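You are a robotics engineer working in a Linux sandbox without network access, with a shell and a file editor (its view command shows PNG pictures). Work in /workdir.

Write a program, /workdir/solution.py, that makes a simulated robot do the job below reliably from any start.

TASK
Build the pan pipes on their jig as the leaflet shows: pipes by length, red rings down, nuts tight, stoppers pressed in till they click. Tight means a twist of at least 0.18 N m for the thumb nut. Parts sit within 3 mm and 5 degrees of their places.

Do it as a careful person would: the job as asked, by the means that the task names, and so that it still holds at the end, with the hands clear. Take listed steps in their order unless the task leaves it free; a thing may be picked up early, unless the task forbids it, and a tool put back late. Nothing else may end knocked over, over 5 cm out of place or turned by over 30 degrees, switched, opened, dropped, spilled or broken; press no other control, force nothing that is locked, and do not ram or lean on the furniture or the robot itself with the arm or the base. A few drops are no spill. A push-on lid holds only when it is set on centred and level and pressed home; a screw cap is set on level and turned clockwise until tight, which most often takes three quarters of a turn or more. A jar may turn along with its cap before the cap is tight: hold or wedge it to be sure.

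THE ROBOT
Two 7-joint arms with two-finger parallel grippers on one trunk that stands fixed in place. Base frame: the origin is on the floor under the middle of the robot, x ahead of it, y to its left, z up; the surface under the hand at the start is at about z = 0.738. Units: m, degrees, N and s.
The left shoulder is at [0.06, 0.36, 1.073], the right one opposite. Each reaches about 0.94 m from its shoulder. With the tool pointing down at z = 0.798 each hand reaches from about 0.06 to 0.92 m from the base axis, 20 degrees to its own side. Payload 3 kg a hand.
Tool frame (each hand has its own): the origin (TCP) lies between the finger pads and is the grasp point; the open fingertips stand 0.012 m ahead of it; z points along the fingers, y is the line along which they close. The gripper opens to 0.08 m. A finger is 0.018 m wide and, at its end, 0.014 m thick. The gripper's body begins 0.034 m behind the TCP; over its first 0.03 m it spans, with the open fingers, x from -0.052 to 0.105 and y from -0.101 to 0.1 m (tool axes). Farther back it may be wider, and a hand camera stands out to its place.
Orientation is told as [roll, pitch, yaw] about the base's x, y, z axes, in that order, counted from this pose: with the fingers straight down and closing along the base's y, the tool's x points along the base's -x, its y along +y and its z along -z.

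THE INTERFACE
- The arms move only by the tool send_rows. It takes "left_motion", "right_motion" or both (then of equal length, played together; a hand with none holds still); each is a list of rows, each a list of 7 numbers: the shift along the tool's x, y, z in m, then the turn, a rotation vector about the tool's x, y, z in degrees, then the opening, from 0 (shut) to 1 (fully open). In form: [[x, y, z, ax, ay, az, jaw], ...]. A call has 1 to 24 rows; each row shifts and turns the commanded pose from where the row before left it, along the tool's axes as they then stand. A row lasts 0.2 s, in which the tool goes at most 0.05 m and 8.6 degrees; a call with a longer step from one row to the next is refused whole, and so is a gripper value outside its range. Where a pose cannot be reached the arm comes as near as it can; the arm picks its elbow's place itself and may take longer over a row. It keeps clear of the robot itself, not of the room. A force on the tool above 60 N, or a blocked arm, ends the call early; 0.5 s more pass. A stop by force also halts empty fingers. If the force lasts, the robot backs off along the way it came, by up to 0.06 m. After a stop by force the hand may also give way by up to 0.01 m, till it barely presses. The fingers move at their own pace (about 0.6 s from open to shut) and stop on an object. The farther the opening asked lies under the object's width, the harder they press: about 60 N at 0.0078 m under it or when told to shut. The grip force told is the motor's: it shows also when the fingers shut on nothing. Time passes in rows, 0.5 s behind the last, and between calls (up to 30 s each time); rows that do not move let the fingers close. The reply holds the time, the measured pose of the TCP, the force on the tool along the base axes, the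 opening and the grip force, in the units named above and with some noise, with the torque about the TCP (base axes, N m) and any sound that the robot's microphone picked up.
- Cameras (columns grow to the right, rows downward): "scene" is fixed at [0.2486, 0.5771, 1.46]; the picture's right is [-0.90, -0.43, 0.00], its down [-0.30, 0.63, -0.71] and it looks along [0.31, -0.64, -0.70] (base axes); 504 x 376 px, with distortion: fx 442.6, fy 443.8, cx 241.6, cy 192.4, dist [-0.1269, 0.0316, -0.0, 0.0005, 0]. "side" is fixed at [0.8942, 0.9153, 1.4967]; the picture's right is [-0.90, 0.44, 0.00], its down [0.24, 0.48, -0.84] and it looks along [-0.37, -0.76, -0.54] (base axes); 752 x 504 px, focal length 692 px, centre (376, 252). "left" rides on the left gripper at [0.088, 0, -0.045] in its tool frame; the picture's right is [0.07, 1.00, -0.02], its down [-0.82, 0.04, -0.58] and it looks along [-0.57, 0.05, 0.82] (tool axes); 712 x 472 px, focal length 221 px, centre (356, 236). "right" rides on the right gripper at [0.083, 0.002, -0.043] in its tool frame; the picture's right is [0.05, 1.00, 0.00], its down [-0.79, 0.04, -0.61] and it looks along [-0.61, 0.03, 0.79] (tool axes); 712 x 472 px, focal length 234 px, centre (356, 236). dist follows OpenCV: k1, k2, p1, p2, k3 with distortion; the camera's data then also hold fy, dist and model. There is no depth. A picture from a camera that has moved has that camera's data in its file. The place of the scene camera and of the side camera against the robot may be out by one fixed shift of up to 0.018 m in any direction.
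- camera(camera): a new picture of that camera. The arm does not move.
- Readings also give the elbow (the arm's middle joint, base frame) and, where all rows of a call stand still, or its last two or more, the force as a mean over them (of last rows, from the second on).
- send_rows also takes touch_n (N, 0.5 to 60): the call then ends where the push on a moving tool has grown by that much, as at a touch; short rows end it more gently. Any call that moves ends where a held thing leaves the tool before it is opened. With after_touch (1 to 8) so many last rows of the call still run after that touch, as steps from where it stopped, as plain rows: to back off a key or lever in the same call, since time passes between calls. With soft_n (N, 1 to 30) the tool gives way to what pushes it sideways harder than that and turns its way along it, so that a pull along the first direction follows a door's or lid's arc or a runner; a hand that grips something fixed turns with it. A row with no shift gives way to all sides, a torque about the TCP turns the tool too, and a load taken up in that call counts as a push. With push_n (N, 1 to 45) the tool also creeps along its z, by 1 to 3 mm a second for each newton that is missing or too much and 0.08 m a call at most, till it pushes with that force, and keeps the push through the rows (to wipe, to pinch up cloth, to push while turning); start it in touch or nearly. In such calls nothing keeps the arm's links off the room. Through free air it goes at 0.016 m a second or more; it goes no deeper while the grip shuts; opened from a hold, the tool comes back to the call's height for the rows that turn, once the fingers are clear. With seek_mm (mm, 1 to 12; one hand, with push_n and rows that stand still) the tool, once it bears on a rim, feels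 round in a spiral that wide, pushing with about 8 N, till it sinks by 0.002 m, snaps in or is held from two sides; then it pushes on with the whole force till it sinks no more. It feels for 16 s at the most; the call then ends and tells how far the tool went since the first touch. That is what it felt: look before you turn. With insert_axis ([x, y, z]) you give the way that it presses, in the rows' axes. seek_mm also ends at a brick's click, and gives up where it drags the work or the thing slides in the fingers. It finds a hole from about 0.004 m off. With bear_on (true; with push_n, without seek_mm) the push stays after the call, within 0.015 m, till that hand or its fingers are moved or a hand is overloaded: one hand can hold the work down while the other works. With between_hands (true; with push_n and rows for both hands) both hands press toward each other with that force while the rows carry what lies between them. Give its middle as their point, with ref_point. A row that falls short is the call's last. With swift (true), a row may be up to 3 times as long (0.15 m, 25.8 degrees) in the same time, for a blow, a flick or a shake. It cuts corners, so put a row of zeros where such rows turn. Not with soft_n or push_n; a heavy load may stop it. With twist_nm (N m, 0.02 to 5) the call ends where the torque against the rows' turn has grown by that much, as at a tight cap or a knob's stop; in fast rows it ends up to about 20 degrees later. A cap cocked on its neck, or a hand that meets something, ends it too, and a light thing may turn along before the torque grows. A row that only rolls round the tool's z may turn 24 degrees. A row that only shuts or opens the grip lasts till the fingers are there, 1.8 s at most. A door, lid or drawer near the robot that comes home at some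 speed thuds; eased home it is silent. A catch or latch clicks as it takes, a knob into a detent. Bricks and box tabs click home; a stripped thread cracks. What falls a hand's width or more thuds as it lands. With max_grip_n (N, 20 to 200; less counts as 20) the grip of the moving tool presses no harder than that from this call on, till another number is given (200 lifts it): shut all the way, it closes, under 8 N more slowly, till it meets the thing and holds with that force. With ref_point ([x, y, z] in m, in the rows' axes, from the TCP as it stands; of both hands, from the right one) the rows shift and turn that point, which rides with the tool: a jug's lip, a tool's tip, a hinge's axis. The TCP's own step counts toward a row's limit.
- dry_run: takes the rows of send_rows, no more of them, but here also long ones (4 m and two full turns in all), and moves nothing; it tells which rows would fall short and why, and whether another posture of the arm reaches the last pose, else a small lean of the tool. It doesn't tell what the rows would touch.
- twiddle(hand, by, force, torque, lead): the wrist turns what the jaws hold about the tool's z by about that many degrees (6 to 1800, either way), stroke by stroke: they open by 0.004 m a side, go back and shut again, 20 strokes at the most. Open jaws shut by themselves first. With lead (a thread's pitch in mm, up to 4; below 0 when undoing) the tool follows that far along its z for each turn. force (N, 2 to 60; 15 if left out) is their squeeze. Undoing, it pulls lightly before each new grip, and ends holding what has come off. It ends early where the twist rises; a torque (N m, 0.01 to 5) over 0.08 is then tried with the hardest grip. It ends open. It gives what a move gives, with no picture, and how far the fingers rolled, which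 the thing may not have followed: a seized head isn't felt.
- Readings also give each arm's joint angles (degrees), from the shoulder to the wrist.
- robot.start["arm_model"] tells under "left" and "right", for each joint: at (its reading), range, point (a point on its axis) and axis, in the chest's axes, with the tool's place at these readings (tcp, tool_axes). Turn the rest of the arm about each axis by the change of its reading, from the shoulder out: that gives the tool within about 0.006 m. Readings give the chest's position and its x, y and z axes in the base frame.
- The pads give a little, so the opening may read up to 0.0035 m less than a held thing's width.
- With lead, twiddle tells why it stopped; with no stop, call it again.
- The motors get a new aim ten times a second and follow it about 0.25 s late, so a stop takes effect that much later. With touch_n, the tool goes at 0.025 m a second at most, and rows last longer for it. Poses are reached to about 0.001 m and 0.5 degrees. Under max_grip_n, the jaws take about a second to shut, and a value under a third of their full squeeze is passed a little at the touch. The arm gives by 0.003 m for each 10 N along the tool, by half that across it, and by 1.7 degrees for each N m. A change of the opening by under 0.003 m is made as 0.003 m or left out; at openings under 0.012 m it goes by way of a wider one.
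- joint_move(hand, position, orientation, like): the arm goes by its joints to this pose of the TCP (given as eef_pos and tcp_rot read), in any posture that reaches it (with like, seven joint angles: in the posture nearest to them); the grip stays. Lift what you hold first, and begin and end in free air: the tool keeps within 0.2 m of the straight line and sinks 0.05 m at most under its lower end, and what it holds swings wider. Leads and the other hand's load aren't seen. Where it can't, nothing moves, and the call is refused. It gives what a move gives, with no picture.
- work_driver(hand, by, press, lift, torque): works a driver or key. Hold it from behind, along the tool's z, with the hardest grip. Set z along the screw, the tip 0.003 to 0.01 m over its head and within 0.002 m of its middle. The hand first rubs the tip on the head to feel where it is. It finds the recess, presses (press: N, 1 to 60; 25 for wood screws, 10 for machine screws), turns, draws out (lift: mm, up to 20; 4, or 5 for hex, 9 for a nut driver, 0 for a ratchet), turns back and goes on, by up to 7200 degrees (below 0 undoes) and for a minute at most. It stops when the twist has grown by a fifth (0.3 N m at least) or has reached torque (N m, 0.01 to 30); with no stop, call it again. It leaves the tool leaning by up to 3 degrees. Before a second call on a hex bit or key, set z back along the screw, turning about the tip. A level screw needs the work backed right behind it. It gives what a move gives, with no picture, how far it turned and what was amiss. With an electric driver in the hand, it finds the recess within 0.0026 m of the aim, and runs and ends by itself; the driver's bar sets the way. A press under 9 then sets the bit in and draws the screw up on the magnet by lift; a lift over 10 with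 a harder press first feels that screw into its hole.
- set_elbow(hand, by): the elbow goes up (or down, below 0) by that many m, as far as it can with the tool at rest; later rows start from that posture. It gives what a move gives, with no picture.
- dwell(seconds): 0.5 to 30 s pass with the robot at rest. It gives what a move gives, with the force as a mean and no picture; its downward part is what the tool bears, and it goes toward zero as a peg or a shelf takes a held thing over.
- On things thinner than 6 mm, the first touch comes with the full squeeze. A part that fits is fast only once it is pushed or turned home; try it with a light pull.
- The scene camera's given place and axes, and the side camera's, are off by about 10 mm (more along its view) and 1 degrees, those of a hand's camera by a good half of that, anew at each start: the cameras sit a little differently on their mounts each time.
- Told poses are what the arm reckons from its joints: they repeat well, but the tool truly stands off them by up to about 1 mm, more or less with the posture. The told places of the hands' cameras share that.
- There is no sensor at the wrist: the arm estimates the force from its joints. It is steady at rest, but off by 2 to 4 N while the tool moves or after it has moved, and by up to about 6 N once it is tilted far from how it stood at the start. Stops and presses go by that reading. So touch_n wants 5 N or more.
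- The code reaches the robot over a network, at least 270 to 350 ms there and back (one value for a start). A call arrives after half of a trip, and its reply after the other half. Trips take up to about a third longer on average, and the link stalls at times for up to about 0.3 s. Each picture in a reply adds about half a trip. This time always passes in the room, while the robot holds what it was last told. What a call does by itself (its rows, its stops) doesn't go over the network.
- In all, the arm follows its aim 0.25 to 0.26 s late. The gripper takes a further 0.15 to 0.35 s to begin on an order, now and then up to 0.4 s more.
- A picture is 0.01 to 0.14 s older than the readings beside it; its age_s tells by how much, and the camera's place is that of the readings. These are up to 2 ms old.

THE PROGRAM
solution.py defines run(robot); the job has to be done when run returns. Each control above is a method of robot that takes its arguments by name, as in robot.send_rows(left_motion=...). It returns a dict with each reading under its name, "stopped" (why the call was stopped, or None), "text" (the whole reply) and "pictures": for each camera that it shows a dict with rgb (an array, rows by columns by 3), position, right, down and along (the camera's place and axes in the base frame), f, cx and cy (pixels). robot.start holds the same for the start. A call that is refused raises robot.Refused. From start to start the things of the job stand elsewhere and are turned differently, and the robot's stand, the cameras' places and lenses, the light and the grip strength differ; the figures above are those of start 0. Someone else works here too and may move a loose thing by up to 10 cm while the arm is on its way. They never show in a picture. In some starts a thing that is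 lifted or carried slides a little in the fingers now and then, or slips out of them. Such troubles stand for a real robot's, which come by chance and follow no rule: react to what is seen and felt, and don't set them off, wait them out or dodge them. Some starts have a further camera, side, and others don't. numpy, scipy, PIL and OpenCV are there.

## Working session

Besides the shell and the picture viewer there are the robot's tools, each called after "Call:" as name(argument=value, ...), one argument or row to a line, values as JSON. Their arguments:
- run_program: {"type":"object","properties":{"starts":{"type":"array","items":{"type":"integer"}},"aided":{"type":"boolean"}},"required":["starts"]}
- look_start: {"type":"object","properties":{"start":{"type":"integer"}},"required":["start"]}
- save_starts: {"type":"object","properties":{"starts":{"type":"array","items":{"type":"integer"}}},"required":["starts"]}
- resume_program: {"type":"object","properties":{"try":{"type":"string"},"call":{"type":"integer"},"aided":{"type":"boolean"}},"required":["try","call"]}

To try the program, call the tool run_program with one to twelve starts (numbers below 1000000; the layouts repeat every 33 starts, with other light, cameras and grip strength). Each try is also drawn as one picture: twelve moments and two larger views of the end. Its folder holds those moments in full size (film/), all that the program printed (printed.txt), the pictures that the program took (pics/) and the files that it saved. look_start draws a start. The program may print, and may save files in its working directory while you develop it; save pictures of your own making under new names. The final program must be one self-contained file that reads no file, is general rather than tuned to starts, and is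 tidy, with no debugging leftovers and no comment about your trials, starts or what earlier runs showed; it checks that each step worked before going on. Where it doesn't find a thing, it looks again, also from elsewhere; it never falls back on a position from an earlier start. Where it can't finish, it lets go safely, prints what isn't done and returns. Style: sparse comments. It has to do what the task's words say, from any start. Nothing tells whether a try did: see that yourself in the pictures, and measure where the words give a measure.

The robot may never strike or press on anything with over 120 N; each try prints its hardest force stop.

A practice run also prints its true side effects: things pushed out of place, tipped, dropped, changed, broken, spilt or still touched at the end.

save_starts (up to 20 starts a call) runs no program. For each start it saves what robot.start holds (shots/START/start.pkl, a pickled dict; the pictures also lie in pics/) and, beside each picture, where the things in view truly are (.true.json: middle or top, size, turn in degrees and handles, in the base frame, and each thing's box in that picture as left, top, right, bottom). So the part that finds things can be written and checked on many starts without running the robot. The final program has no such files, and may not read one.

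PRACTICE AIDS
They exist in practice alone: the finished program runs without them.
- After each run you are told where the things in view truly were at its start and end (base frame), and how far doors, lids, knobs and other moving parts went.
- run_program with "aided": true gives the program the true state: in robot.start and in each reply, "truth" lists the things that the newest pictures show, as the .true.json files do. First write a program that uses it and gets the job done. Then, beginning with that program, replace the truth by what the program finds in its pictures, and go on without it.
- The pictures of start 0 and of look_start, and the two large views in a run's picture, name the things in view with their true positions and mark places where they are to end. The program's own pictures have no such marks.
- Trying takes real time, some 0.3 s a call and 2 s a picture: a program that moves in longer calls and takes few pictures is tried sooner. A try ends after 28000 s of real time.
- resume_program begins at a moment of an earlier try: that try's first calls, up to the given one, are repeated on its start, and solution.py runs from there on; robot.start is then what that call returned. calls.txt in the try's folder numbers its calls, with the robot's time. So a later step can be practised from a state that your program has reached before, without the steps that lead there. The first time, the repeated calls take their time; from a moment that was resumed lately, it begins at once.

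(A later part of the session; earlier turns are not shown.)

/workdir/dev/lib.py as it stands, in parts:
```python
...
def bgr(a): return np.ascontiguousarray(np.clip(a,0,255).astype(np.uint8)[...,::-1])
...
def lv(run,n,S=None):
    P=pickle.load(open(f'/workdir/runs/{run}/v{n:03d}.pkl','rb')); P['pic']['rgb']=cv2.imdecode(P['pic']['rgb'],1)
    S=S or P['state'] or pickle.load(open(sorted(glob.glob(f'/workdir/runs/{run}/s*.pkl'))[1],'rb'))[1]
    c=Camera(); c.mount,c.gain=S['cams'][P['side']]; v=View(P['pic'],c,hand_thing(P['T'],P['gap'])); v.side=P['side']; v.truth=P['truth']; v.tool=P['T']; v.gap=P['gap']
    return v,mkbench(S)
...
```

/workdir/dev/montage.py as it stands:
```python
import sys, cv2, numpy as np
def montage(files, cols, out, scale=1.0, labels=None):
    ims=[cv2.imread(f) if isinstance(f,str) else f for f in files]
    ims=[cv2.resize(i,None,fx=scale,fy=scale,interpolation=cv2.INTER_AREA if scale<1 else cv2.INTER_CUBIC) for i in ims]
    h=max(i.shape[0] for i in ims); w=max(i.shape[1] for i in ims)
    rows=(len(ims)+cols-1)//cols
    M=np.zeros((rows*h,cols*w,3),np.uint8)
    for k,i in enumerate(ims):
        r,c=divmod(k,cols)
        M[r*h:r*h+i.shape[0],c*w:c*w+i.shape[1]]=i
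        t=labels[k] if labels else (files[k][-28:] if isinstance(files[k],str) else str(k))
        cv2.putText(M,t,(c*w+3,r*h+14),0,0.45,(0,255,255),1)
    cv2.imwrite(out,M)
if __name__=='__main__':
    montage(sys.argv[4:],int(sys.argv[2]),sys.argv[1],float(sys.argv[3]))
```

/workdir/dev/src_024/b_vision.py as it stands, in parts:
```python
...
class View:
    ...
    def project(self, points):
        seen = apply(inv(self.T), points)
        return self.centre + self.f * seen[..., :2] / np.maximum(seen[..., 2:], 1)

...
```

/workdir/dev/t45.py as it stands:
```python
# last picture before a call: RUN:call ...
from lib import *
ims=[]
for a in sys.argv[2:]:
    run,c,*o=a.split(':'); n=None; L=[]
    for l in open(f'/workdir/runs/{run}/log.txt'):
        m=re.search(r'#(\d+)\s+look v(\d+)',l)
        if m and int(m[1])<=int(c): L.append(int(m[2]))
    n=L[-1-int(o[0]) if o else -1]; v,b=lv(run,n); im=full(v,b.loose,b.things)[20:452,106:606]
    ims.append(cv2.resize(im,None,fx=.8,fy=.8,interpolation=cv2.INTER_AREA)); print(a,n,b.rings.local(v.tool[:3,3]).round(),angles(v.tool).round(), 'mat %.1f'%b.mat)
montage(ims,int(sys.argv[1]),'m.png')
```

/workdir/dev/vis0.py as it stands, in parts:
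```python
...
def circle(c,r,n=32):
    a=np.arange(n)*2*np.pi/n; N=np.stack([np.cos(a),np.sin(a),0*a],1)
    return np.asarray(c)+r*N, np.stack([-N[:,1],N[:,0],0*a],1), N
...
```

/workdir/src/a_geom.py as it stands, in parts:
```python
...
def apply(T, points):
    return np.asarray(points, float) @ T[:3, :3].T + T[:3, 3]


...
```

Call:
run_program(
  starts=[0,1,2,3,4,6,7,8,9,10,14,16],
)

```text
start 0: the program ran to its end; ended at 330 s after 153 calls; force stops 0; side effects: none; picture: runs/025_start0/film.png
truly, at the start (base frame, m): post band middle [0.452, 0.16, 0.783], turned 83.0 degrees; plain band middle [0.407, -0.149, 0.761], turned 86.0 degrees; cane pipe middle [0.69, 0.218, 0.846], turned -179.0 degrees; cane pipe middle [0.613, 0.229, 0.835], turned 91.0 degrees; cane pipe middle [0.605, -0.264, 0.827], turned -84.0 degrees; cane pipe middle [0.528, -0.355, 0.814], turned -63.0 degrees; cane pipe middle [0.631, -0.323, 0.807], turned 33.0 degrees; cane pipe middle [0.552, -0.254, 0.797], turned -51.0 degrees; cane pipe middle [0.685, 0.29, 0.792], turned 55.0 degrees; cane pipe middle [0.587, 0.266, 0.787], turned 37.0 degrees; thumb nut middle [0.527, 0.287, 0.754], turned 36.0 degrees; thumb nut middle [0.46, -0.266, 0.754], turned 145.0 degrees; pipe stopper middle [0.494, 0.166, 0.756], turned 89.0 degrees; pipe stopper middle [0.519, 0.104, 0.759], turned 110.0 degrees; pipe stopper middle [0.484, 0.051, 0.756], turned -161.0 degrees; pipe stopper middle [0.529, -0.008, 0.756], turned 90.0 degrees
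truly, at the end (base frame, m): post band middle [0.606, -0.025, 0.807], turned 83.0 degrees; plain band middle [0.606, -0.025, 0.817], turned 83.0 degrees; cane pipe middle [0.69, 0.218, 0.846], turned -179.0 degrees; cane pipe middle [0.613, 0.229, 0.835], turned 91.0 degrees; cane pipe middle [0.605, -0.264, 0.827], turned -84.0 degrees; cane pipe middle [0.528, -0.355, 0.814], turned -63.0 degrees; cane pipe middle [0.631, -0.323, 0.807], turned 33.0 degrees; cane pipe middle [0.552, -0.254, 0.797], turned -51.0 degrees; cane pipe middle [0.685, 0.29, 0.792], turned 55.0 degrees; cane pipe middle [0.587, 0.266, 0.787], turned 37.0 degrees; thumb nut middle [0.527, 0.287, 0.754], turned 36.0 degrees; thumb nut middle [0.46, -0.266, 0.754], turned 145.0 degrees; pipe stopper middle [0.494, 0.166, 0.756], turned 89.0 degrees; pipe stopper middle [0.519, 0.104, 0.759], turned 110.0 degrees; pipe stopper middle [0.484, 0.051, 0.756], turned -161.0 degrees; pipe stopper middle [0.529, -0.008, 0.756], turned 90.0 degrees
fit the post band: the post band slipped out of the fingers
fit the plain band: the plain band slipped out of the fingers
The pan pipes are built.

start 1: the program ran to its end; ended at 217 s after 96 calls; force stops 0; side effects: none; picture: runs/025_start1/film.png
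truly, at the start (base frame, m): post band middle [0.526, 0.188, 0.774], turned 92.0 degrees; plain band middle [0.546, -0.163, 0.748], turned 102.0 degrees; cane pipe middle [0.737, -0.283, 0.839], turned 17.0 degrees; cane pipe middle [0.788, -0.311, 0.828], turned 167.0 degrees; cane pipe middle [0.659, 0.259, 0.819], turned -15.0 degrees; cane pipe middle [0.723, 0.358, 0.805], turned -83.0 degrees; cane pipe middle [0.753, 0.283, 0.799], turned 12.0 degrees; cane pipe middle [0.725, -0.222, 0.789], turned 35.0 degrees; cane pipe middle [0.787, -0.228, 0.783], turned -146.0 degrees; cane pipe middle [0.662, 0.31, 0.778], turned -6.0 degrees; thumb nut middle [0.587, 0.245, 0.744], turned -174.0 degrees; thumb nut middle [0.615, -0.264, 0.744], turned -110.0 degrees; pipe stopper middle [0.588, 0.193, 0.746], turned 0.0 degrees; pipe stopper middle [0.583, 0.155, 0.746], turned -88.0 degrees; pipe stopper middle [0.647, 0.056, 0.746], turned -20.0 degrees; pipe stopper middle [0.593, 0.001, 0.746], turned 78.0 degrees
truly, at the end (base frame, m): post band middle [0.729, 0.019, 0.799], turned 95.0 degrees; plain band middle [0.729, 0.019, 0.809], turned 95.0 degrees; cane pipe middle [0.737, -0.283, 0.839], turned 17.0 degrees; cane pipe middle [0.788, -0.311, 0.828], turned 167.0 degrees; cane pipe middle [0.659, 0.259, 0.819], turned -15.0 degrees; cane pipe middle [0.723, 0.358, 0.805], turned -83.0 degrees; cane pipe middle [0.753, 0.283, 0.799], turned 12.0 degrees; cane pipe middle [0.725, -0.222, 0.789], turned 35.0 degrees; cane pipe middle [0.787, -0.228, 0.783], turned -146.0 degrees; cane pipe middle [0.662, 0.31, 0.778], turned -6.0 degrees; thumb nut middle [0.587, 0.245, 0.744], turned -174.0 degrees; thumb nut middle [0.615, -0.264, 0.744], turned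 -110.0 degrees; pipe stopper middle [0.588, 0.193, 0.746], turned 0.0 degrees; pipe stopper middle [0.583, 0.155, 0.746], turned -88.0 degrees; pipe stopper middle [0.647, 0.056, 0.746], turned -20.0 degrees; pipe stopper middle [0.593, 0.001, 0.746], turned 78.0 degrees
The pan pipes are built.

start 2: the program ran to its end; ended at 332 s after 151 calls; force stops 0; side effects: pp jig is still touched; pp lower was dropped, not set down; picture: runs/025_start2/film.png
truly, at the start (base frame, m): post band middle [0.439, 0.117, 0.772], turned 88.0 degrees; plain band middle [0.416, -0.192, 0.75], turned 70.0 degrees; cane pipe middle [0.606, -0.306, 0.838], turned -33.0 degrees; cane pipe middle [0.624, -0.376, 0.826], turned 89.0 degrees; cane pipe middle [0.676, 0.244, 0.817], turned -116.0 degrees; cane pipe middle [0.687, 0.166, 0.804], turned -176.0 degrees; cane pipe middle [0.596, 0.171, 0.797], turned 77.0 degrees; cane pipe middle [0.555, -0.304, 0.787], turned 30.0 degrees; cane pipe middle [0.61, 0.231, 0.781], turned 65.0 degrees; cane pipe middle [0.527, -0.365, 0.777], turned -42.0 degrees; thumb nut middle [0.541, 0.177, 0.743], turned -112.0 degrees; thumb nut middle [0.515, -0.301, 0.743], turned 47.0 degrees; pipe stopper middle [0.553, 0.08, 0.745], turned -152.0 degrees; pipe stopper middle [0.51, 0.085, 0.747], turned 115.0 degrees; pipe stopper middle [0.489, 0.0, 0.745], turned 154.0 degrees; pipe stopper middle [0.485, -0.038, 0.747], turned -58.0 degrees
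truly, at the end (base frame, m): post band middle [0.671, -0.143, 0.764], turned 83.0 degrees; plain band middle [0.416, -0.192, 0.75], turned 70.0 degrees; cane pipe middle [0.606, -0.306, 0.838], turned -33.0 degrees; cane pipe middle [0.624, -0.376, 0.826], turned 89.0 degrees; cane pipe middle [0.676, 0.244, 0.817], turned -116.0 degrees; cane pipe middle [0.687, 0.166, 0.804], turned -176.0 degrees; cane pipe middle [0.596, 0.171, 0.797], turned 77.0 degrees; cane pipe middle [0.555, -0.304, 0.787], turned 30.0 degrees; cane pipe middle [0.61, 0.231, 0.781], turned 65.0 degrees; cane pipe middle [0.527, -0.365, 0.777], turned -42.0 degrees; thumb nut middle [0.541, 0.177, 0.743], turned -112.0 degrees; thumb nut middle [0.515, -0.301, 0.743], turned 47.0 degrees; pipe stopper middle [0.553, 0.08, 0.745], turned -152.0 degrees; pipe stopper middle [0.51, 0.085, 0.747], turned 115.0 degrees; pipe stopper middle [0.489, 0.0, 0.745], turned 154.0 degrees; pipe stopper middle [0.485, -0.038, 0.747], turned -58.0 degrees
fit the post band: the post band slipped out of the fingers
fit the post band: the fingers were stopped on the way to the post band
fit the post band: the fingers were stopped on the way to the post band
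QUIT

start 3: the program ran to its end; ended at 311 s after 147 calls; force stops 0; side effects: none; picture: runs/025_start3/film.png
truly, at the start (base frame, m): post band middle [0.455, 0.087, 0.788], turned -97.0 degrees; plain band middle [0.412, -0.276, 0.766], turned 95.0 degrees; cane pipe middle [0.62, -0.426, 0.854], turned -54.0 degrees; cane pipe middle [0.67, 0.187, 0.843], turned 75.0 degrees; cane pipe middle [0.63, 0.132, 0.834], turned 13.0 degrees; cane pipe middle [0.678, 0.153, 0.82], turned 55.0 degrees; cane pipe middle [0.615, -0.353, 0.813], turned 52.0 degrees; cane pipe middle [0.593, 0.219, 0.803], turned -153.0 degrees; cane pipe middle [0.561, -0.341, 0.797], turned 139.0 degrees; cane pipe middle [0.538, -0.442, 0.793], turned -94.0 degrees; thumb nut middle [0.512, 0.228, 0.758], turned -73.0 degrees; thumb nut middle [0.477, -0.378, 0.758], turned 172.0 degrees; pipe stopper middle [0.495, 0.072, 0.76], turned -129.0 degrees; pipe stopper middle [0.544, 0.002, 0.76], turned -13.0 degrees; pipe stopper middle [0.542, -0.031, 0.76], turned 113.0 degrees; pipe stopper middle [0.486, -0.061, 0.763], turned -22.0 degrees
truly, at the end (base frame, m): post band middle [0.614, -0.103, 0.813], turned -97.0 degrees; plain band middle [0.614, -0.103, 0.824], turned 83.0 degrees; cane pipe middle [0.62, -0.426, 0.854], turned -54.0 degrees; cane pipe middle [0.67, 0.187, 0.843], turned 75.0 degrees; cane pipe middle [0.63, 0.132, 0.834], turned 13.0 degrees; cane pipe middle [0.678, 0.153, 0.82], turned 55.0 degrees; cane pipe middle [0.615, -0.353, 0.813], turned 52.0 degrees; cane pipe middle [0.593, 0.219, 0.803], turned -153.0 degrees; cane pipe middle [0.561, -0.341, 0.797], turned 139.0 degrees; cane pipe middle [0.538, -0.442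, 0.793], turned -94.0 degrees; thumb nut middle [0.512, 0.228, 0.758], turned -73.0 degrees; thumb nut middle [0.477, -0.378, 0.758], turned 172.0 degrees; pipe stopper middle [0.495, 0.072, 0.76], turned -129.0 degrees; pipe stopper middle [0.544, 0.002, 0.76], turned -13.0 degrees; pipe stopper middle [0.542, -0.031, 0.76], turned 113.0 degrees; pipe stopper middle [0.486, -0.061, 0.763], turned -22.0 degrees
fit the post band: the post band slipped out of the fingers
fit the plain band: the plain band slipped out of the fingers
The pan pipes are built.

start 4: the program ran to its end; ended at 446 s after 211 calls; force stops 0; side effects: pp stop3 on the floor; picture: runs/025_start4/film.png
truly, at the start (base frame, m): post band middle [0.477, 0.215, 0.786], turned -79.0 degrees; plain band middle [0.568, -0.153, 0.763], turned 105.0 degrees; cane pipe middle [0.803, -0.162, 0.852], turned -156.0 degrees; cane pipe middle [0.684, 0.337, 0.841], turned -119.0 degrees; cane pipe middle [0.736, -0.186, 0.832], turned 4.0 degrees; cane pipe middle [0.809, -0.205, 0.818], turned 150.0 degrees; cane pipe middle [0.612, 0.373, 0.811], turned -170.0 degrees; cane pipe middle [0.66, 0.423, 0.801], turned -107.0 degrees; cane pipe middle [0.627, 0.335, 0.795], turned -81.0 degrees; cane pipe middle [0.772, -0.237, 0.79], turned 139.0 degrees; thumb nut middle [0.544, 0.298, 0.756], turned -141.0 degrees; thumb nut middle [0.641, -0.207, 0.756], turned 143.0 degrees; pipe stopper middle [0.542, 0.212, 0.758], turned -62.0 degrees; pipe stopper middle [0.554, 0.195, 0.758], turned -86.0 degrees; pipe stopper middle [0.61, 0.148, 0.758], turned 177.0 degrees; pipe stopper middle [0.575, 0.053, 0.758], turned 118.0 degrees
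truly, at the end (base frame, m): post band middle [0.71, 0.081, 0.811], turned -76.0 degrees; plain band middle [0.709, 0.081, 0.822], turned 104.0 degrees; cane pipe middle [0.803, -0.162, 0.852], turned -156.0 degrees; cane pipe middle [0.684, 0.337, 0.841], turned -119.0 degrees; cane pipe middle [0.736, -0.186, 0.832], turned 4.0 degrees; cane pipe middle [0.809, -0.205, 0.818], turned 150.0 degrees; cane pipe middle [0.612, 0.373, 0.811], turned -170.0 degrees; cane pipe middle [0.66, 0.423, 0.801], turned -107.0 degrees; cane pipe middle [0.627, 0.335, 0.795], turned -81.0 degrees; cane pipe middle [0.772, -0.237, 0.79], turned 139.0 degrees; thumb nut middle [0.544, 0.298, 0.756], turned -141.0 degrees; thumb nut middle [0.641, -0.207, 0.756], turned 143.0 degrees; pipe stopper middle [0.542, 0.212, 0.758], turned -62.0 degrees; pipe stopper middle [0.554, 0.195, 0.758], turned -86.0 degrees; pipe stopper middle [-0.397, 0.238, 0.012], turned -13.0 degrees; pipe stopper middle [0.574, 0.053, 0.758], turned 119.0 degrees
fit the plain band: the plain band slipped out of the fingers
fit the plain band: the fingers were stopped on the way to the plain band
fit the plain band: the fingers were stopped on the way to the plain band
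The pan pipes are built.

start 6: the program ran to its end; ended at 331 s after 152 calls; force stops 0; side effects: none; picture: runs/025_start6/film.png
truly, at the start (base frame, m): post band middle [0.54, 0.062, 0.771], turned 83.0 degrees; plain band middle [0.54, -0.262, 0.75], turned 75.0 degrees; cane pipe middle [0.791, 0.16, 0.838], turned 144.0 degrees; cane pipe middle [0.744, -0.4, 0.827], turned 177.0 degrees; cane pipe middle [0.701, 0.196, 0.819], turned -3.0 degrees; cane pipe middle [0.772, -0.347, 0.805], turned -135.0 degrees; cane pipe middle [0.706, -0.327, 0.799], turned 113.0 degrees; cane pipe middle [0.76, 0.237, 0.789], turned 110.0 degrees; cane pipe middle [0.702, -0.389, 0.784], turned 161.0 degrees; cane pipe middle [0.721, 0.151, 0.779], turned -19.0 degrees; thumb nut middle [0.65, 0.179, 0.746], turned 30.0 degrees; thumb nut middle [0.613, -0.387, 0.746], turned -58.0 degrees; pipe stopper middle [0.674, 0.126, 0.748], turned -14.0 degrees; pipe stopper middle [0.613, 0.097, 0.748], turned 31.0 degrees; pipe stopper middle [0.662, -0.02, 0.748], turned -114.0 degrees; pipe stopper middle [0.64, -0.088, 0.751], turned 90.0 degrees
truly, at the end (base frame, m): post band middle [0.73, -0.094, 0.799], turned 89.0 degrees; plain band middle [0.73, -0.094, 0.809], turned 89.0 degrees; cane pipe middle [0.791, 0.16, 0.838], turned 144.0 degrees; cane pipe middle [0.744, -0.4, 0.827], turned 177.0 degrees; cane pipe middle [0.701, 0.196, 0.819], turned -3.0 degrees; cane pipe middle [0.772, -0.347, 0.805], turned -135.0 degrees; cane pipe middle [0.706, -0.327, 0.799], turned 113.0 degrees; cane pipe middle [0.76, 0.237, 0.789], turned 110.0 degrees; cane pipe middle [0.702, -0.389, 0.784], turned 161.0 degrees; cane pipe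 middle [0.721, 0.151, 0.779], turned -19.0 degrees; thumb nut middle [0.65, 0.179, 0.746], turned 30.0 degrees; thumb nut middle [0.613, -0.387, 0.746], turned -58.0 degrees; pipe stopper middle [0.674, 0.126, 0.748], turned -14.0 degrees; pipe stopper middle [0.613, 0.097, 0.748], turned 31.0 degrees; pipe stopper middle [0.662, -0.02, 0.748], turned -114.0 degrees; pipe stopper middle [0.64, -0.088, 0.751], turned 90.0 degrees
fit the post band: the post band slipped out of the fingers
fit the plain band: the plain band slipped out of the fingers
The pan pipes are built.

start 7: the program ran to its end; ended at 326 s after 151 calls; force stops 0; side effects: none; picture: runs/025_start7/film.png
truly, at the start (base frame, m): post band middle [0.423, 0.158, 0.78], turned -102.0 degrees; plain band middle [0.412, -0.174, 0.761], turned -90.0 degrees; cane pipe middle [0.635, 0.243, 0.848], turned -23.0 degrees; cane pipe middle [0.61, -0.317, 0.837], turned 24.0 degrees; cane pipe middle [0.562, 0.324, 0.828], turned 63.0 degrees; cane pipe middle [0.547, -0.243, 0.815], turned 98.0 degrees; cane pipe middle [0.615, 0.334, 0.808], turned 141.0 degrees; cane pipe middle [0.628, -0.243, 0.798], turned 79.0 degrees; cane pipe middle [0.557, 0.243, 0.792], turned -67.0 degrees; cane pipe middle [0.534, -0.303, 0.788], turned 0.0 degrees; thumb nut middle [0.511, 0.244, 0.754], turned -14.0 degrees; thumb nut middle [0.482, -0.265, 0.754], turned 36.0 degrees; pipe stopper middle [0.473, 0.179, 0.756], turned -114.0 degrees; pipe stopper middle [0.502, 0.098, 0.759], turned 134.0 degrees; pipe stopper middle [0.489, 0.066, 0.759], turned -117.0 degrees; pipe stopper middle [0.488, 0.018, 0.759], turned 37.0 degrees
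truly, at the end (base frame, m): post band middle [0.591, -0.007, 0.808], turned -90.0 degrees; plain band middle [0.591, -0.007, 0.819], turned -90.0 degrees; cane pipe middle [0.635, 0.243, 0.848], turned -23.0 degrees; cane pipe middle [0.61, -0.317, 0.837], turned 24.0 degrees; cane pipe middle [0.562, 0.324, 0.828], turned 63.0 degrees; cane pipe middle [0.547, -0.243, 0.815], turned 98.0 degrees; cane pipe middle [0.615, 0.334, 0.808], turned 141.0 degrees; cane pipe middle [0.628, -0.243, 0.798], turned 79.0 degrees; cane pipe middle [0.557, 0.243, 0.792], turned -67.0 degrees; cane pipe middle [0.534, -0.303, 0.788], turned 0.0 degrees; thumb nut middle [0.511, 0.244, 0.754], turned -14.0 degrees; thumb nut middle [0.483, -0.265, 0.754], turned 36.0 degrees; pipe stopper middle [0.473, 0.179, 0.756], turned -114.0 degrees; pipe stopper middle [0.502, 0.098, 0.759], turned 134.0 degrees; pipe stopper middle [0.489, 0.066, 0.759], turned -117.0 degrees; pipe stopper middle [0.488, 0.018, 0.759], turned 37.0 degrees
fit the post band: the post band slipped out of the fingers
fit the plain band: the plain band slipped out of the fingers
The pan pipes are built.

start 8: the program ran to its end; ended at 437 s after 189 calls; force stops 0; side effects: none; picture: runs/025_start8/film.png
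truly, at the start (base frame, m): post band middle [0.439, 0.058, 0.776], turned -95.0 degrees; plain band middle [0.407, -0.29, 0.753], turned -95.0 degrees; cane pipe middle [0.662, 0.1, 0.843], turned 56.0 degrees; cane pipe middle [0.647, -0.453, 0.832], turned -96.0 degrees; cane pipe middle [0.652, 0.197, 0.822], turned 95.0 degrees; cane pipe middle [0.564, -0.439, 0.808], turned -28.0 degrees; cane pipe middle [0.612, -0.395, 0.801], turned 65.0 degrees; cane pipe middle [0.604, 0.118, 0.791], turned -144.0 degrees; cane pipe middle [0.586, 0.209, 0.785], turned -115.0 degrees; cane pipe middle [0.541, -0.38, 0.781], turned 47.0 degrees; thumb nut middle [0.553, 0.065, 0.745], turned -62.0 degrees; thumb nut middle [0.522, -0.409, 0.745], turned -29.0 degrees; pipe stopper middle [0.516, 0.051, 0.751], turned 23.0 degrees; pipe stopper middle [0.537, -0.013, 0.747], turned 157.0 degrees; pipe stopper middle [0.497, -0.029, 0.747], turned 104.0 degrees; pipe stopper middle [0.507, -0.077, 0.75], turned -14.0 degrees
truly, at the end (base frame, m): post band middle [0.606, -0.133, 0.801], turned -95.0 degrees; plain band middle [0.606, -0.133, 0.812], turned -95.0 degrees; cane pipe middle [0.662, 0.1, 0.843], turned 56.0 degrees; cane pipe middle [0.647, -0.453, 0.832], turned -96.0 degrees; cane pipe middle [0.652, 0.197, 0.822], turned 95.0 degrees; cane pipe middle [0.564, -0.439, 0.808], turned -28.0 degrees; cane pipe middle [0.612, -0.395, 0.801], turned 65.0 degrees; cane pipe middle [0.604, 0.118, 0.791], turned -144.0 degrees; cane pipe middle [0.586, 0.209, 0.785], turned -115.0 degrees; cane pipe middle [0.541, -0.38, 0.781], turned 47.0 degrees; thumb nut middle [0.553, 0.065, 0.745], turned -62.0 degrees; thumb nut middle [0.522, -0.409, 0.745],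 turned -29.0 degrees; pipe stopper middle [0.516, 0.051, 0.751], turned 21.0 degrees; pipe stopper middle [0.54, -0.014, 0.747], turned 10.0 degrees; pipe stopper middle [0.518, -0.02, 0.747], turned 121.0 degrees; pipe stopper middle [0.507, -0.077, 0.75], turned -14.0 degrees
fit the post band: the post band slipped out of the fingers
The pan pipes are built.

start 9: the program ran to its end; ended at 496 s after 199 calls; force stops 0; side effects: none; picture: runs/025_start9/film.png
truly, at the start (base frame, m): post band middle [0.481, 0.152, 0.791], turned -94.0 degrees; plain band middle [0.451, -0.181, 0.769], turned 88.0 degrees; cane pipe middle [0.683, -0.293, 0.857], turned -8.0 degrees; cane pipe middle [0.592, -0.331, 0.846], turned 10.0 degrees; cane pipe middle [0.588, -0.282, 0.837], turned -79.0 degrees; cane pipe middle [0.724, 0.232, 0.823], turned 26.0 degrees; cane pipe middle [0.694, 0.27, 0.816], turned -159.0 degrees; cane pipe middle [0.646, -0.351, 0.806], turned 83.0 degrees; cane pipe middle [0.614, 0.308, 0.8], turned -105.0 degrees; cane pipe middle [0.627, 0.225, 0.796], turned -87.0 degrees; thumb nut middle [0.526, 0.224, 0.761], turned -21.0 degrees; thumb nut middle [0.401, -0.225, 0.751], turned 159.0 degrees; pipe stopper middle [0.602, 0.176, 0.764], turned 123.0 degrees; pipe stopper middle [0.505, 0.132, 0.764], turned -44.0 degrees; pipe stopper middle [0.516, 0.029, 0.764], turned 82.0 degrees; pipe stopper middle [0.576, -0.004, 0.764], turned -147.0 degrees
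truly, at the end (base frame, m): post band middle [0.649, -0.029, 0.816], turned -94.0 degrees; plain band middle [0.65, -0.029, 0.827], turned 86.0 degrees; cane pipe middle [0.683, -0.293, 0.857], turned -8.0 degrees; cane pipe middle [0.592, -0.331, 0.846], turned 10.0 degrees; cane pipe middle [0.552, 0.256, 0.837], turned -39.0 degrees; cane pipe middle [0.724, 0.232, 0.823], turned 26.0 degrees; cane pipe middle [0.694, 0.27, 0.816], turned -159.0 degrees; cane pipe middle [0.646, -0.351, 0.806], turned 83.0 degrees; cane pipe middle [0.614, 0.308, 0.8], turned -105.0 degrees; cane pipe middle [0.627, 0.225, 0.796], turned -87.0 degrees; thumb nut middle [0.526, 0.224, 0.761], turned -21.0 degrees; thumb nut middle [0.401, -0.225, 0.751], turned 159.0 degrees; pipe stopper middle [0.602, 0.176, 0.764], turned 123.0 degrees; pipe stopper middle [0.527, 0.121, 0.764], turned 153.0 degrees; pipe stopper middle [0.516, 0.029, 0.764], turned 82.0 degrees; pipe stopper middle [0.557, -0.022, 0.764], turned 160.0 degrees
fit the plain band: the plain band slipped out of the fingers
The pan pipes are built.

start 10: the program ran to its end; ended at 263 s after 118 calls; force stops 0; side effects: none; picture: runs/025_start10/film.png
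truly, at the start (base frame, m): post band middle [0.413, -0.013, 0.784], turned 83.0 degrees; plain band middle [0.316, -0.355, 0.761], turned -104.0 degrees; cane pipe middle [0.622, -0.005, 0.85], turned 69.0 degrees; cane pipe middle [0.571, 0.027, 0.839], turned -100.0 degrees; cane pipe middle [0.624, 0.083, 0.83], turned 91.0 degrees; cane pipe middle [0.57, 0.109, 0.816], turned 119.0 degrees; cane pipe middle [0.485, -0.546, 0.809], turned 75.0 degrees; cane pipe middle [0.419, -0.511, 0.799], turned -75.0 degrees; cane pipe middle [0.498, -0.485, 0.793], turned -35.0 degrees; cane pipe middle [0.466, -0.461, 0.789], turned 86.0 degrees; thumb nut middle [0.528, 0.022, 0.754], turned -46.0 degrees; thumb nut middle [0.412, -0.413, 0.754], turned 130.0 degrees; pipe stopper middle [0.485, -0.066, 0.756], turned 108.0 degrees; pipe stopper middle [0.439, -0.102, 0.756], turned -172.0 degrees; pipe stopper middle [0.345, -0.101, 0.756], turned -108.0 degrees; pipe stopper middle [0.471, -0.162, 0.756], turned 23.0 degrees
truly, at the end (base frame, m): post band middle [0.533, -0.234, 0.809], turned 76.0 degrees; plain band middle [0.534, -0.234, 0.82], turned -104.0 degrees; cane pipe middle [0.622, -0.005, 0.85], turned 69.0 degrees; cane pipe middle [0.571, 0.027, 0.839], turned -100.0 degrees; cane pipe middle [0.624, 0.083, 0.83], turned 91.0 degrees; cane pipe middle [0.57, 0.109, 0.816], turned 119.0 degrees; cane pipe middle [0.485, -0.546, 0.809], turned 75.0 degrees; cane pipe middle [0.419, -0.511, 0.799], turned -75.0 degrees; cane pipe middle [0.498, -0.485, 0.793], turned -35.0 degrees; cane pipe middle [0.466, -0.461, 0.789], turned 86.0 degrees; thumb nut middle [0.528, 0.022, 0.754], turned -46.0 degrees; thumb nut middle [0.412, -0.413, 0.754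], turned 130.0 degrees; pipe stopper middle [0.485, -0.066, 0.756], turned 108.0 degrees; pipe stopper middle [0.439, -0.102, 0.756], turned -172.0 degrees; pipe stopper middle [0.345, -0.101, 0.756], turned -108.0 degrees; pipe stopper middle [0.471, -0.162, 0.756], turned 23.0 degrees
fit the plain band: the plain band slipped out of the fingers
The pan pipes are built.

start 14: the program ran to its end; ended at 218 s after 98 calls; force stops 0; side effects: none; picture: runs/025_start14/film.png
truly, at the start (base frame, m): post band middle [0.532, 0.143, 0.787], turned -95.0 degrees; plain band middle [0.504, -0.183, 0.765], turned -95.0 degrees; cane pipe middle [0.663, 0.259, 0.85], turned 53.0 degrees; cane pipe middle [0.77, 0.21, 0.839], turned -82.0 degrees; cane pipe middle [0.733, 0.278, 0.831], turned -30.0 degrees; cane pipe middle [0.683, -0.358, 0.818], turned -18.0 degrees; cane pipe middle [0.653, -0.282, 0.811], turned -143.0 degrees; cane pipe middle [0.725, -0.294, 0.801], turned -74.0 degrees; cane pipe middle [0.671, 0.211, 0.796], turned 145.0 degrees; cane pipe middle [0.615, -0.356, 0.791], turned 56.0 degrees; thumb nut middle [0.622, 0.242, 0.758], turned -4.0 degrees; thumb nut middle [0.605, -0.315, 0.758], turned -22.0 degrees; pipe stopper middle [0.584, 0.154, 0.76], turned 122.0 degrees; pipe stopper middle [0.586, 0.103, 0.763], turned -66.0 degrees; pipe stopper middle [0.597, 0.044, 0.763], turned -107.0 degrees; pipe stopper middle [0.575, 0.014, 0.76], turned -118.0 degrees
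truly, at the end (base frame, m): post band middle [0.691, -0.034, 0.811], turned -94.0 degrees; plain band middle [0.692, -0.033, 0.821], turned -94.0 degrees; cane pipe middle [0.663, 0.259, 0.85], turned 53.0 degrees; cane pipe middle [0.77, 0.21, 0.839], turned -82.0 degrees; cane pipe middle [0.733, 0.278, 0.831], turned -30.0 degrees; cane pipe middle [0.683, -0.358, 0.818], turned -18.0 degrees; cane pipe middle [0.653, -0.282, 0.811], turned -143.0 degrees; cane pipe middle [0.725, -0.294, 0.801], turned -74.0 degrees; cane pipe middle [0.671, 0.211, 0.796], turned 145.0 degrees; cane pipe middle [0.615, -0.356, 0.791], turned 56.0 degrees; thumb nut middle [0.622, 0.242, 0.758], turned -4.0 degrees; thumb nut middle [0.605, -0.315, 0.758], turned -22.0 degrees; pipe stopper middle [0.584, 0.154, 0.76], turned 122.0 degrees; pipe stopper middle [0.586, 0.103, 0.763], turned -66.0 degrees; pipe stopper middle [0.597, 0.044, 0.763], turned -107.0 degrees; pipe stopper middle [0.575, 0.014, 0.76], turned -118.0 degrees
The pan pipes are built.

start 16: the program ran to its end; ended at 276 s after 121 calls; force stops 0; side effects: pp stop6 on the floor; picture: runs/025_start16/film.png
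truly, at the start (base frame, m): post band middle [0.547, 0.013, 0.776], turned -98.0 degrees; plain band middle [0.501, -0.321, 0.754], turned 82.0 degrees; cane pipe middle [0.76, 0.116, 0.842], turned 62.0 degrees; cane pipe middle [0.725, -0.444, 0.831], turned -65.0 degrees; cane pipe middle [0.64, -0.474, 0.822], turned 79.0 degrees; cane pipe middle [0.684, -0.499, 0.808], turned -51.0 degrees; cane pipe middle [0.765, 0.056, 0.801], turned -47.0 degrees; cane pipe middle [0.686, 0.065, 0.791], turned -15.0 degrees; cane pipe middle [0.688, 0.134, 0.786], turned -160.0 degrees; cane pipe middle [0.657, -0.407, 0.781], turned -49.0 degrees; thumb nut middle [0.649, 0.096, 0.747], turned 47.0 degrees; thumb nut middle [0.547, -0.377, 0.747], turned -116.0 degrees; pipe stopper middle [0.633, -0.015, 0.749], turned 76.0 degrees; pipe stopper middle [0.617, -0.07, 0.749], turned 57.0 degrees; pipe stopper middle [0.635, -0.113, 0.749], turned 117.0 degrees; pipe stopper middle [0.583, -0.127, 0.749], turned 135.0 degrees
truly, at the end (base frame, m): post band middle [0.701, -0.178, 0.801], turned -98.0 degrees; plain band middle [0.701, -0.179, 0.812], turned 82.0 degrees; cane pipe middle [0.76, 0.116, 0.842], turned 62.0 degrees; cane pipe middle [0.725, -0.444, 0.831], turned -65.0 degrees; cane pipe middle [0.64, -0.474, 0.822], turned 79.0 degrees; cane pipe middle [0.684, -0.499, 0.808], turned -51.0 degrees; cane pipe middle [0.765, 0.056, 0.801], turned -47.0 degrees; cane pipe middle [0.686, 0.065, 0.791], turned -15.0 degrees; cane pipe middle [0.688, 0.134, 0.786], turned -160.0 degrees; cane pipe middle [0.657, -0.407, 0.781], turned -49.0 degrees; thumb nut middle [0.649, 0.096, 0.747], turned 47.0 degrees; thumb nut middle [0.546, -0.377, 0.747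], turned -116.0 degrees; pipe stopper middle [0.633, -0.015, 0.749], turned 76.0 degrees; pipe stopper middle [0.617, -0.07, 0.749], turned 57.0 degrees; pipe stopper middle [0.635, -0.113, 0.749], turned 117.0 degrees; pipe stopper middle [0.583, -0.127, 0.749], turned 135.0 degrees
fit the plain band: the plain band slipped out of the fingers
The pan pipes are built.
```

```bash
cd /workdir/dev; export OMP_NUM_THREADS=1; ./dr '025_*' -a | grep -v "^==.*END" | cut -c1-250; grep -n "DROP" ../runs/024_start{5,9}/log.txt; ./lg 025_start2 60 150 | grep "PLAN\|descend\|FOUND\|reached"; ./lg 025_start4 95 190 | grep "PLAN\|descend\|FOUND\|reached"; python3 t45.py 3 025_start2:100 025_start4:125 025_start4:145
```

```text
#62 post band [-16,-103,73]: c8
#111 plain band [-151,82,174]: v028 pla@[-153,82,12]y3t0 c9
#81 plain band [-112,43,135]: v025 pla@[-156,45,5]y-0t0 c27
#85 plain band [-103,10,116]: v025 pla@[-114,31,12]y-17t2 c15
#60 post band [-56,-163,72]: v020 pos@[-67,-175,27]y-0t0 c19 !fingers were stopped on way to pos c22 !fingers were stopped on way to pos v025********* c25 !fingers were stopped on way to pos !SKIP
#56 post band [183,75,69]: v019 pos@[168,74,33]y-0t0 c12
#110 plain band [-179,45,156]: v028 pla@[-182,53,9]y12t2 c11
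#84 plain band [31,-67,116]: v026 pla@[37,-27,10]y0t0 c14 GONE sto@[-3,11,11]y0t0 c14 !fingers were stopped on way to pla c23 !fingers were stopped on way to pla v032********* c25
#56 post band [71,52,73]: v019 pos@[81,54,37]y-4t3 c10
#117 plain band [1,-101,111]: c6
#56 post band [163,67,95]: v019 pos@[164,65,31]y-12t2 c11
#109 plain band [-153,31,176]: v028 pla@[-151,39,5]y1t0 c15
#56 post band [100,1,67]: v019*** pos@[108,51,19]y1t80 c25r:pos GONE sto@[100,-7,8]y-54t93 c24r:pos c11 GONE v027 nut@[186,-34,6]y0t0 c12
#90 plain band [-1,-102,119]: c5 GONE pla@[-10,-37,5]y-0t0 sto@[-42,-10,8]y112t93 sto@[1,-12,8]y166t93 sto@[140,28,8]y-23t93 c51d:pla v029 c12r:pip c41r:pla c9
[(('plai', 'ok'), 8), (('post', 'SKIP'), 1), (('post', 'ok'), 5)]
../runs/024_start5/log.txt:125: 196.4 #87   DROP plain band [-1.0, -102.0, 120.0]
../runs/024_start9/log.txt:81: 137.4 #55   DROP post band [8.0, -2.0, 72.0]
 164.7 #69 FOUND post band [-67, -175, 27] yaw -0 tilt 0
 164.7 #69 PLAN 2s ('right', 'post band', 1, 'cost 19', 'at', [-67.0, -175.0, 27.0], '[670.4 -137.7 752.6 | 83.2 0.1 0.0]', 'open 34.7', 'build', '[606.6 -63.8 785.4 | 83.4 0.0 0.0]')
 182.2 #79 descend left 4.0 off [ 0.34 -0.4 ]
 196.1 #86 PLAN 1s ('right', 'post band', 1, 'cost 22', 'at', [-67.0, -176.0, 27.0], '[673.9 -112.9 752.3 | 83.2 -0.0 0.0]', 'open 34.7', 'build', '[609.4 -39.0 785.4 | 83.4 0.0 0.0]')
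 215.8 #97 descend left 4.0 off [0.33 0.32]
 276.1 #137 PLAN 0s ('right', 'post band', 1, 'cost 25', 'at', [-67.0, -175.0, 26.0], '[672.2 -122.9 752.1 | 83.2 -0.1 0.0]', 'open 34.7', 'build', '[608.3 -48.9 785.4 | 83.4 0.0 0.0]')
 210.9 #96 FOUND stopper [-3, 11, 11] yaw 0 tilt 0
 210.9 #96 reached False [-0.47 0.58 -1.07 -0. 0.74 -0.4 ]
 210.9 #96 PLAN 1s ('left', 'plain band', 1, 'cost 14', 'at', [37.0, -27.0, 9.0], '[623.5 108.3 764.9 | -76.4 -0.6 0.0]', 'open 41.3', 'build', '[707.2 90.4 829.6 | -76.1 0.0 0.0]')
 226.1 #106 descend left 5.4 off [0.78 0.43]
 240.0 #113 PLAN 1s ('left', 'plain band', 1, 'cost 23', 'at', [37.0, -26.0, 8.0], '[623.2 107.8 764.1 | -76.3 -0.4 0.0]', 'open 41.3', 'build', '[707.2 90.4 829.6 | -76.1 0.0 0.0]')
 259.9 #124 descend left 5.1 off [ 0.34 -0.48]
 321.9 #164 PLAN 1s ('left', 'plain band', 1, 'cost 25', 'at', [37.0, -27.0, 8.0], '[623.2 108.4 767.6 | -76.0 -0.2 -0.0]', 'open 41.3', 'build', '[707.2 90.4 833.0 | -76.1 0.0 0.0]')
 367.7 #173 descend left 1.8 off [0.09 0.18]
 367.7 #173 reached True [-0.69 0.06 -0.17 -0. 0.24 -0.3 ]
 386.1 #185 descend left 22.6 off [0.19 0.36]
 400.5 #189 descend left 19.2 off [0.39 0.46]
025_start2:100 24 [ -37. -175.   42.] [83.  0.  0.] mat 736.6
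025_start4:125 31 [ 47. -27.  42.] [-76.  -1.   0.] mat 748.6
025_start4:145 35 [-111.   83.  260.] [ 0. 30.  0.] mat 748.6
```

View /workdir/dev/m.png

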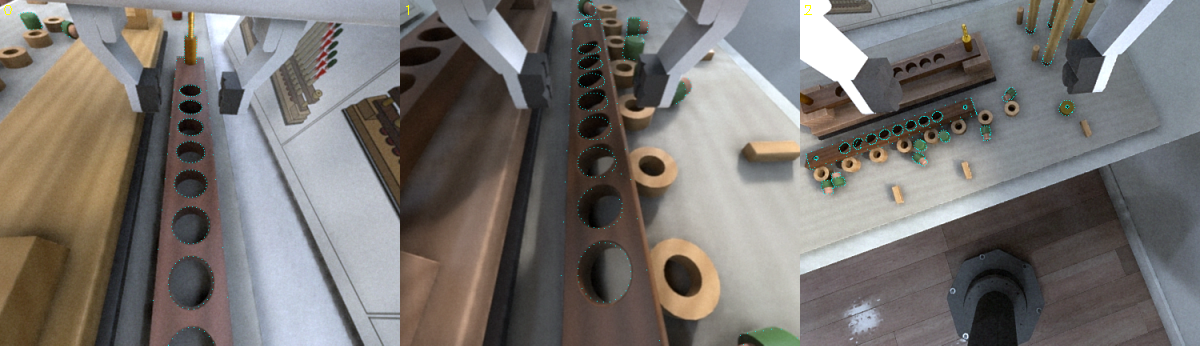

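```bash
cd /workdir/dev; export OMP_NUM_THREADS=1; cat > t51.py <<'E'
from lib import *
ims=[]
for run,n in (('025_start4',31),('025_start2',24)):
    v,b=lv(run,n); k=4; im=cv2.resize(bgr(v.rgb*v.camera.gain*.9),None,fx=k,fy=k,interpolation=cv2.INTER_CUBIC); U=[]
    for s in(1,-1):
        for th,c in((0,(0,255,0)),(14,(0,0,255)),(17,(0,255,255)),(21,(255,0,0)),(27,(255,0,255))):
            for z in (12.3,6,0,-8,-14,-20,-27):
                u=(v.project(apply(v.tool,[9,s*(v.gap/2+th),z]))+.5)*k-.5; U.append(u); cv2.circle(im,tuple(u.round().astype(int).tolist()),2,c,-1)
    lo=np.maximum(np.min(U,0).astype(int)-40,0); hi=np.max(U,0).astype(int)+30; ims.append(cv2.rotate(im[lo[1]:hi[1],lo[0]:hi[0]],cv2.ROTATE_180))
montage(ims,1,'m.png')
E
python3 t51.py
```

```text
(no output)
```

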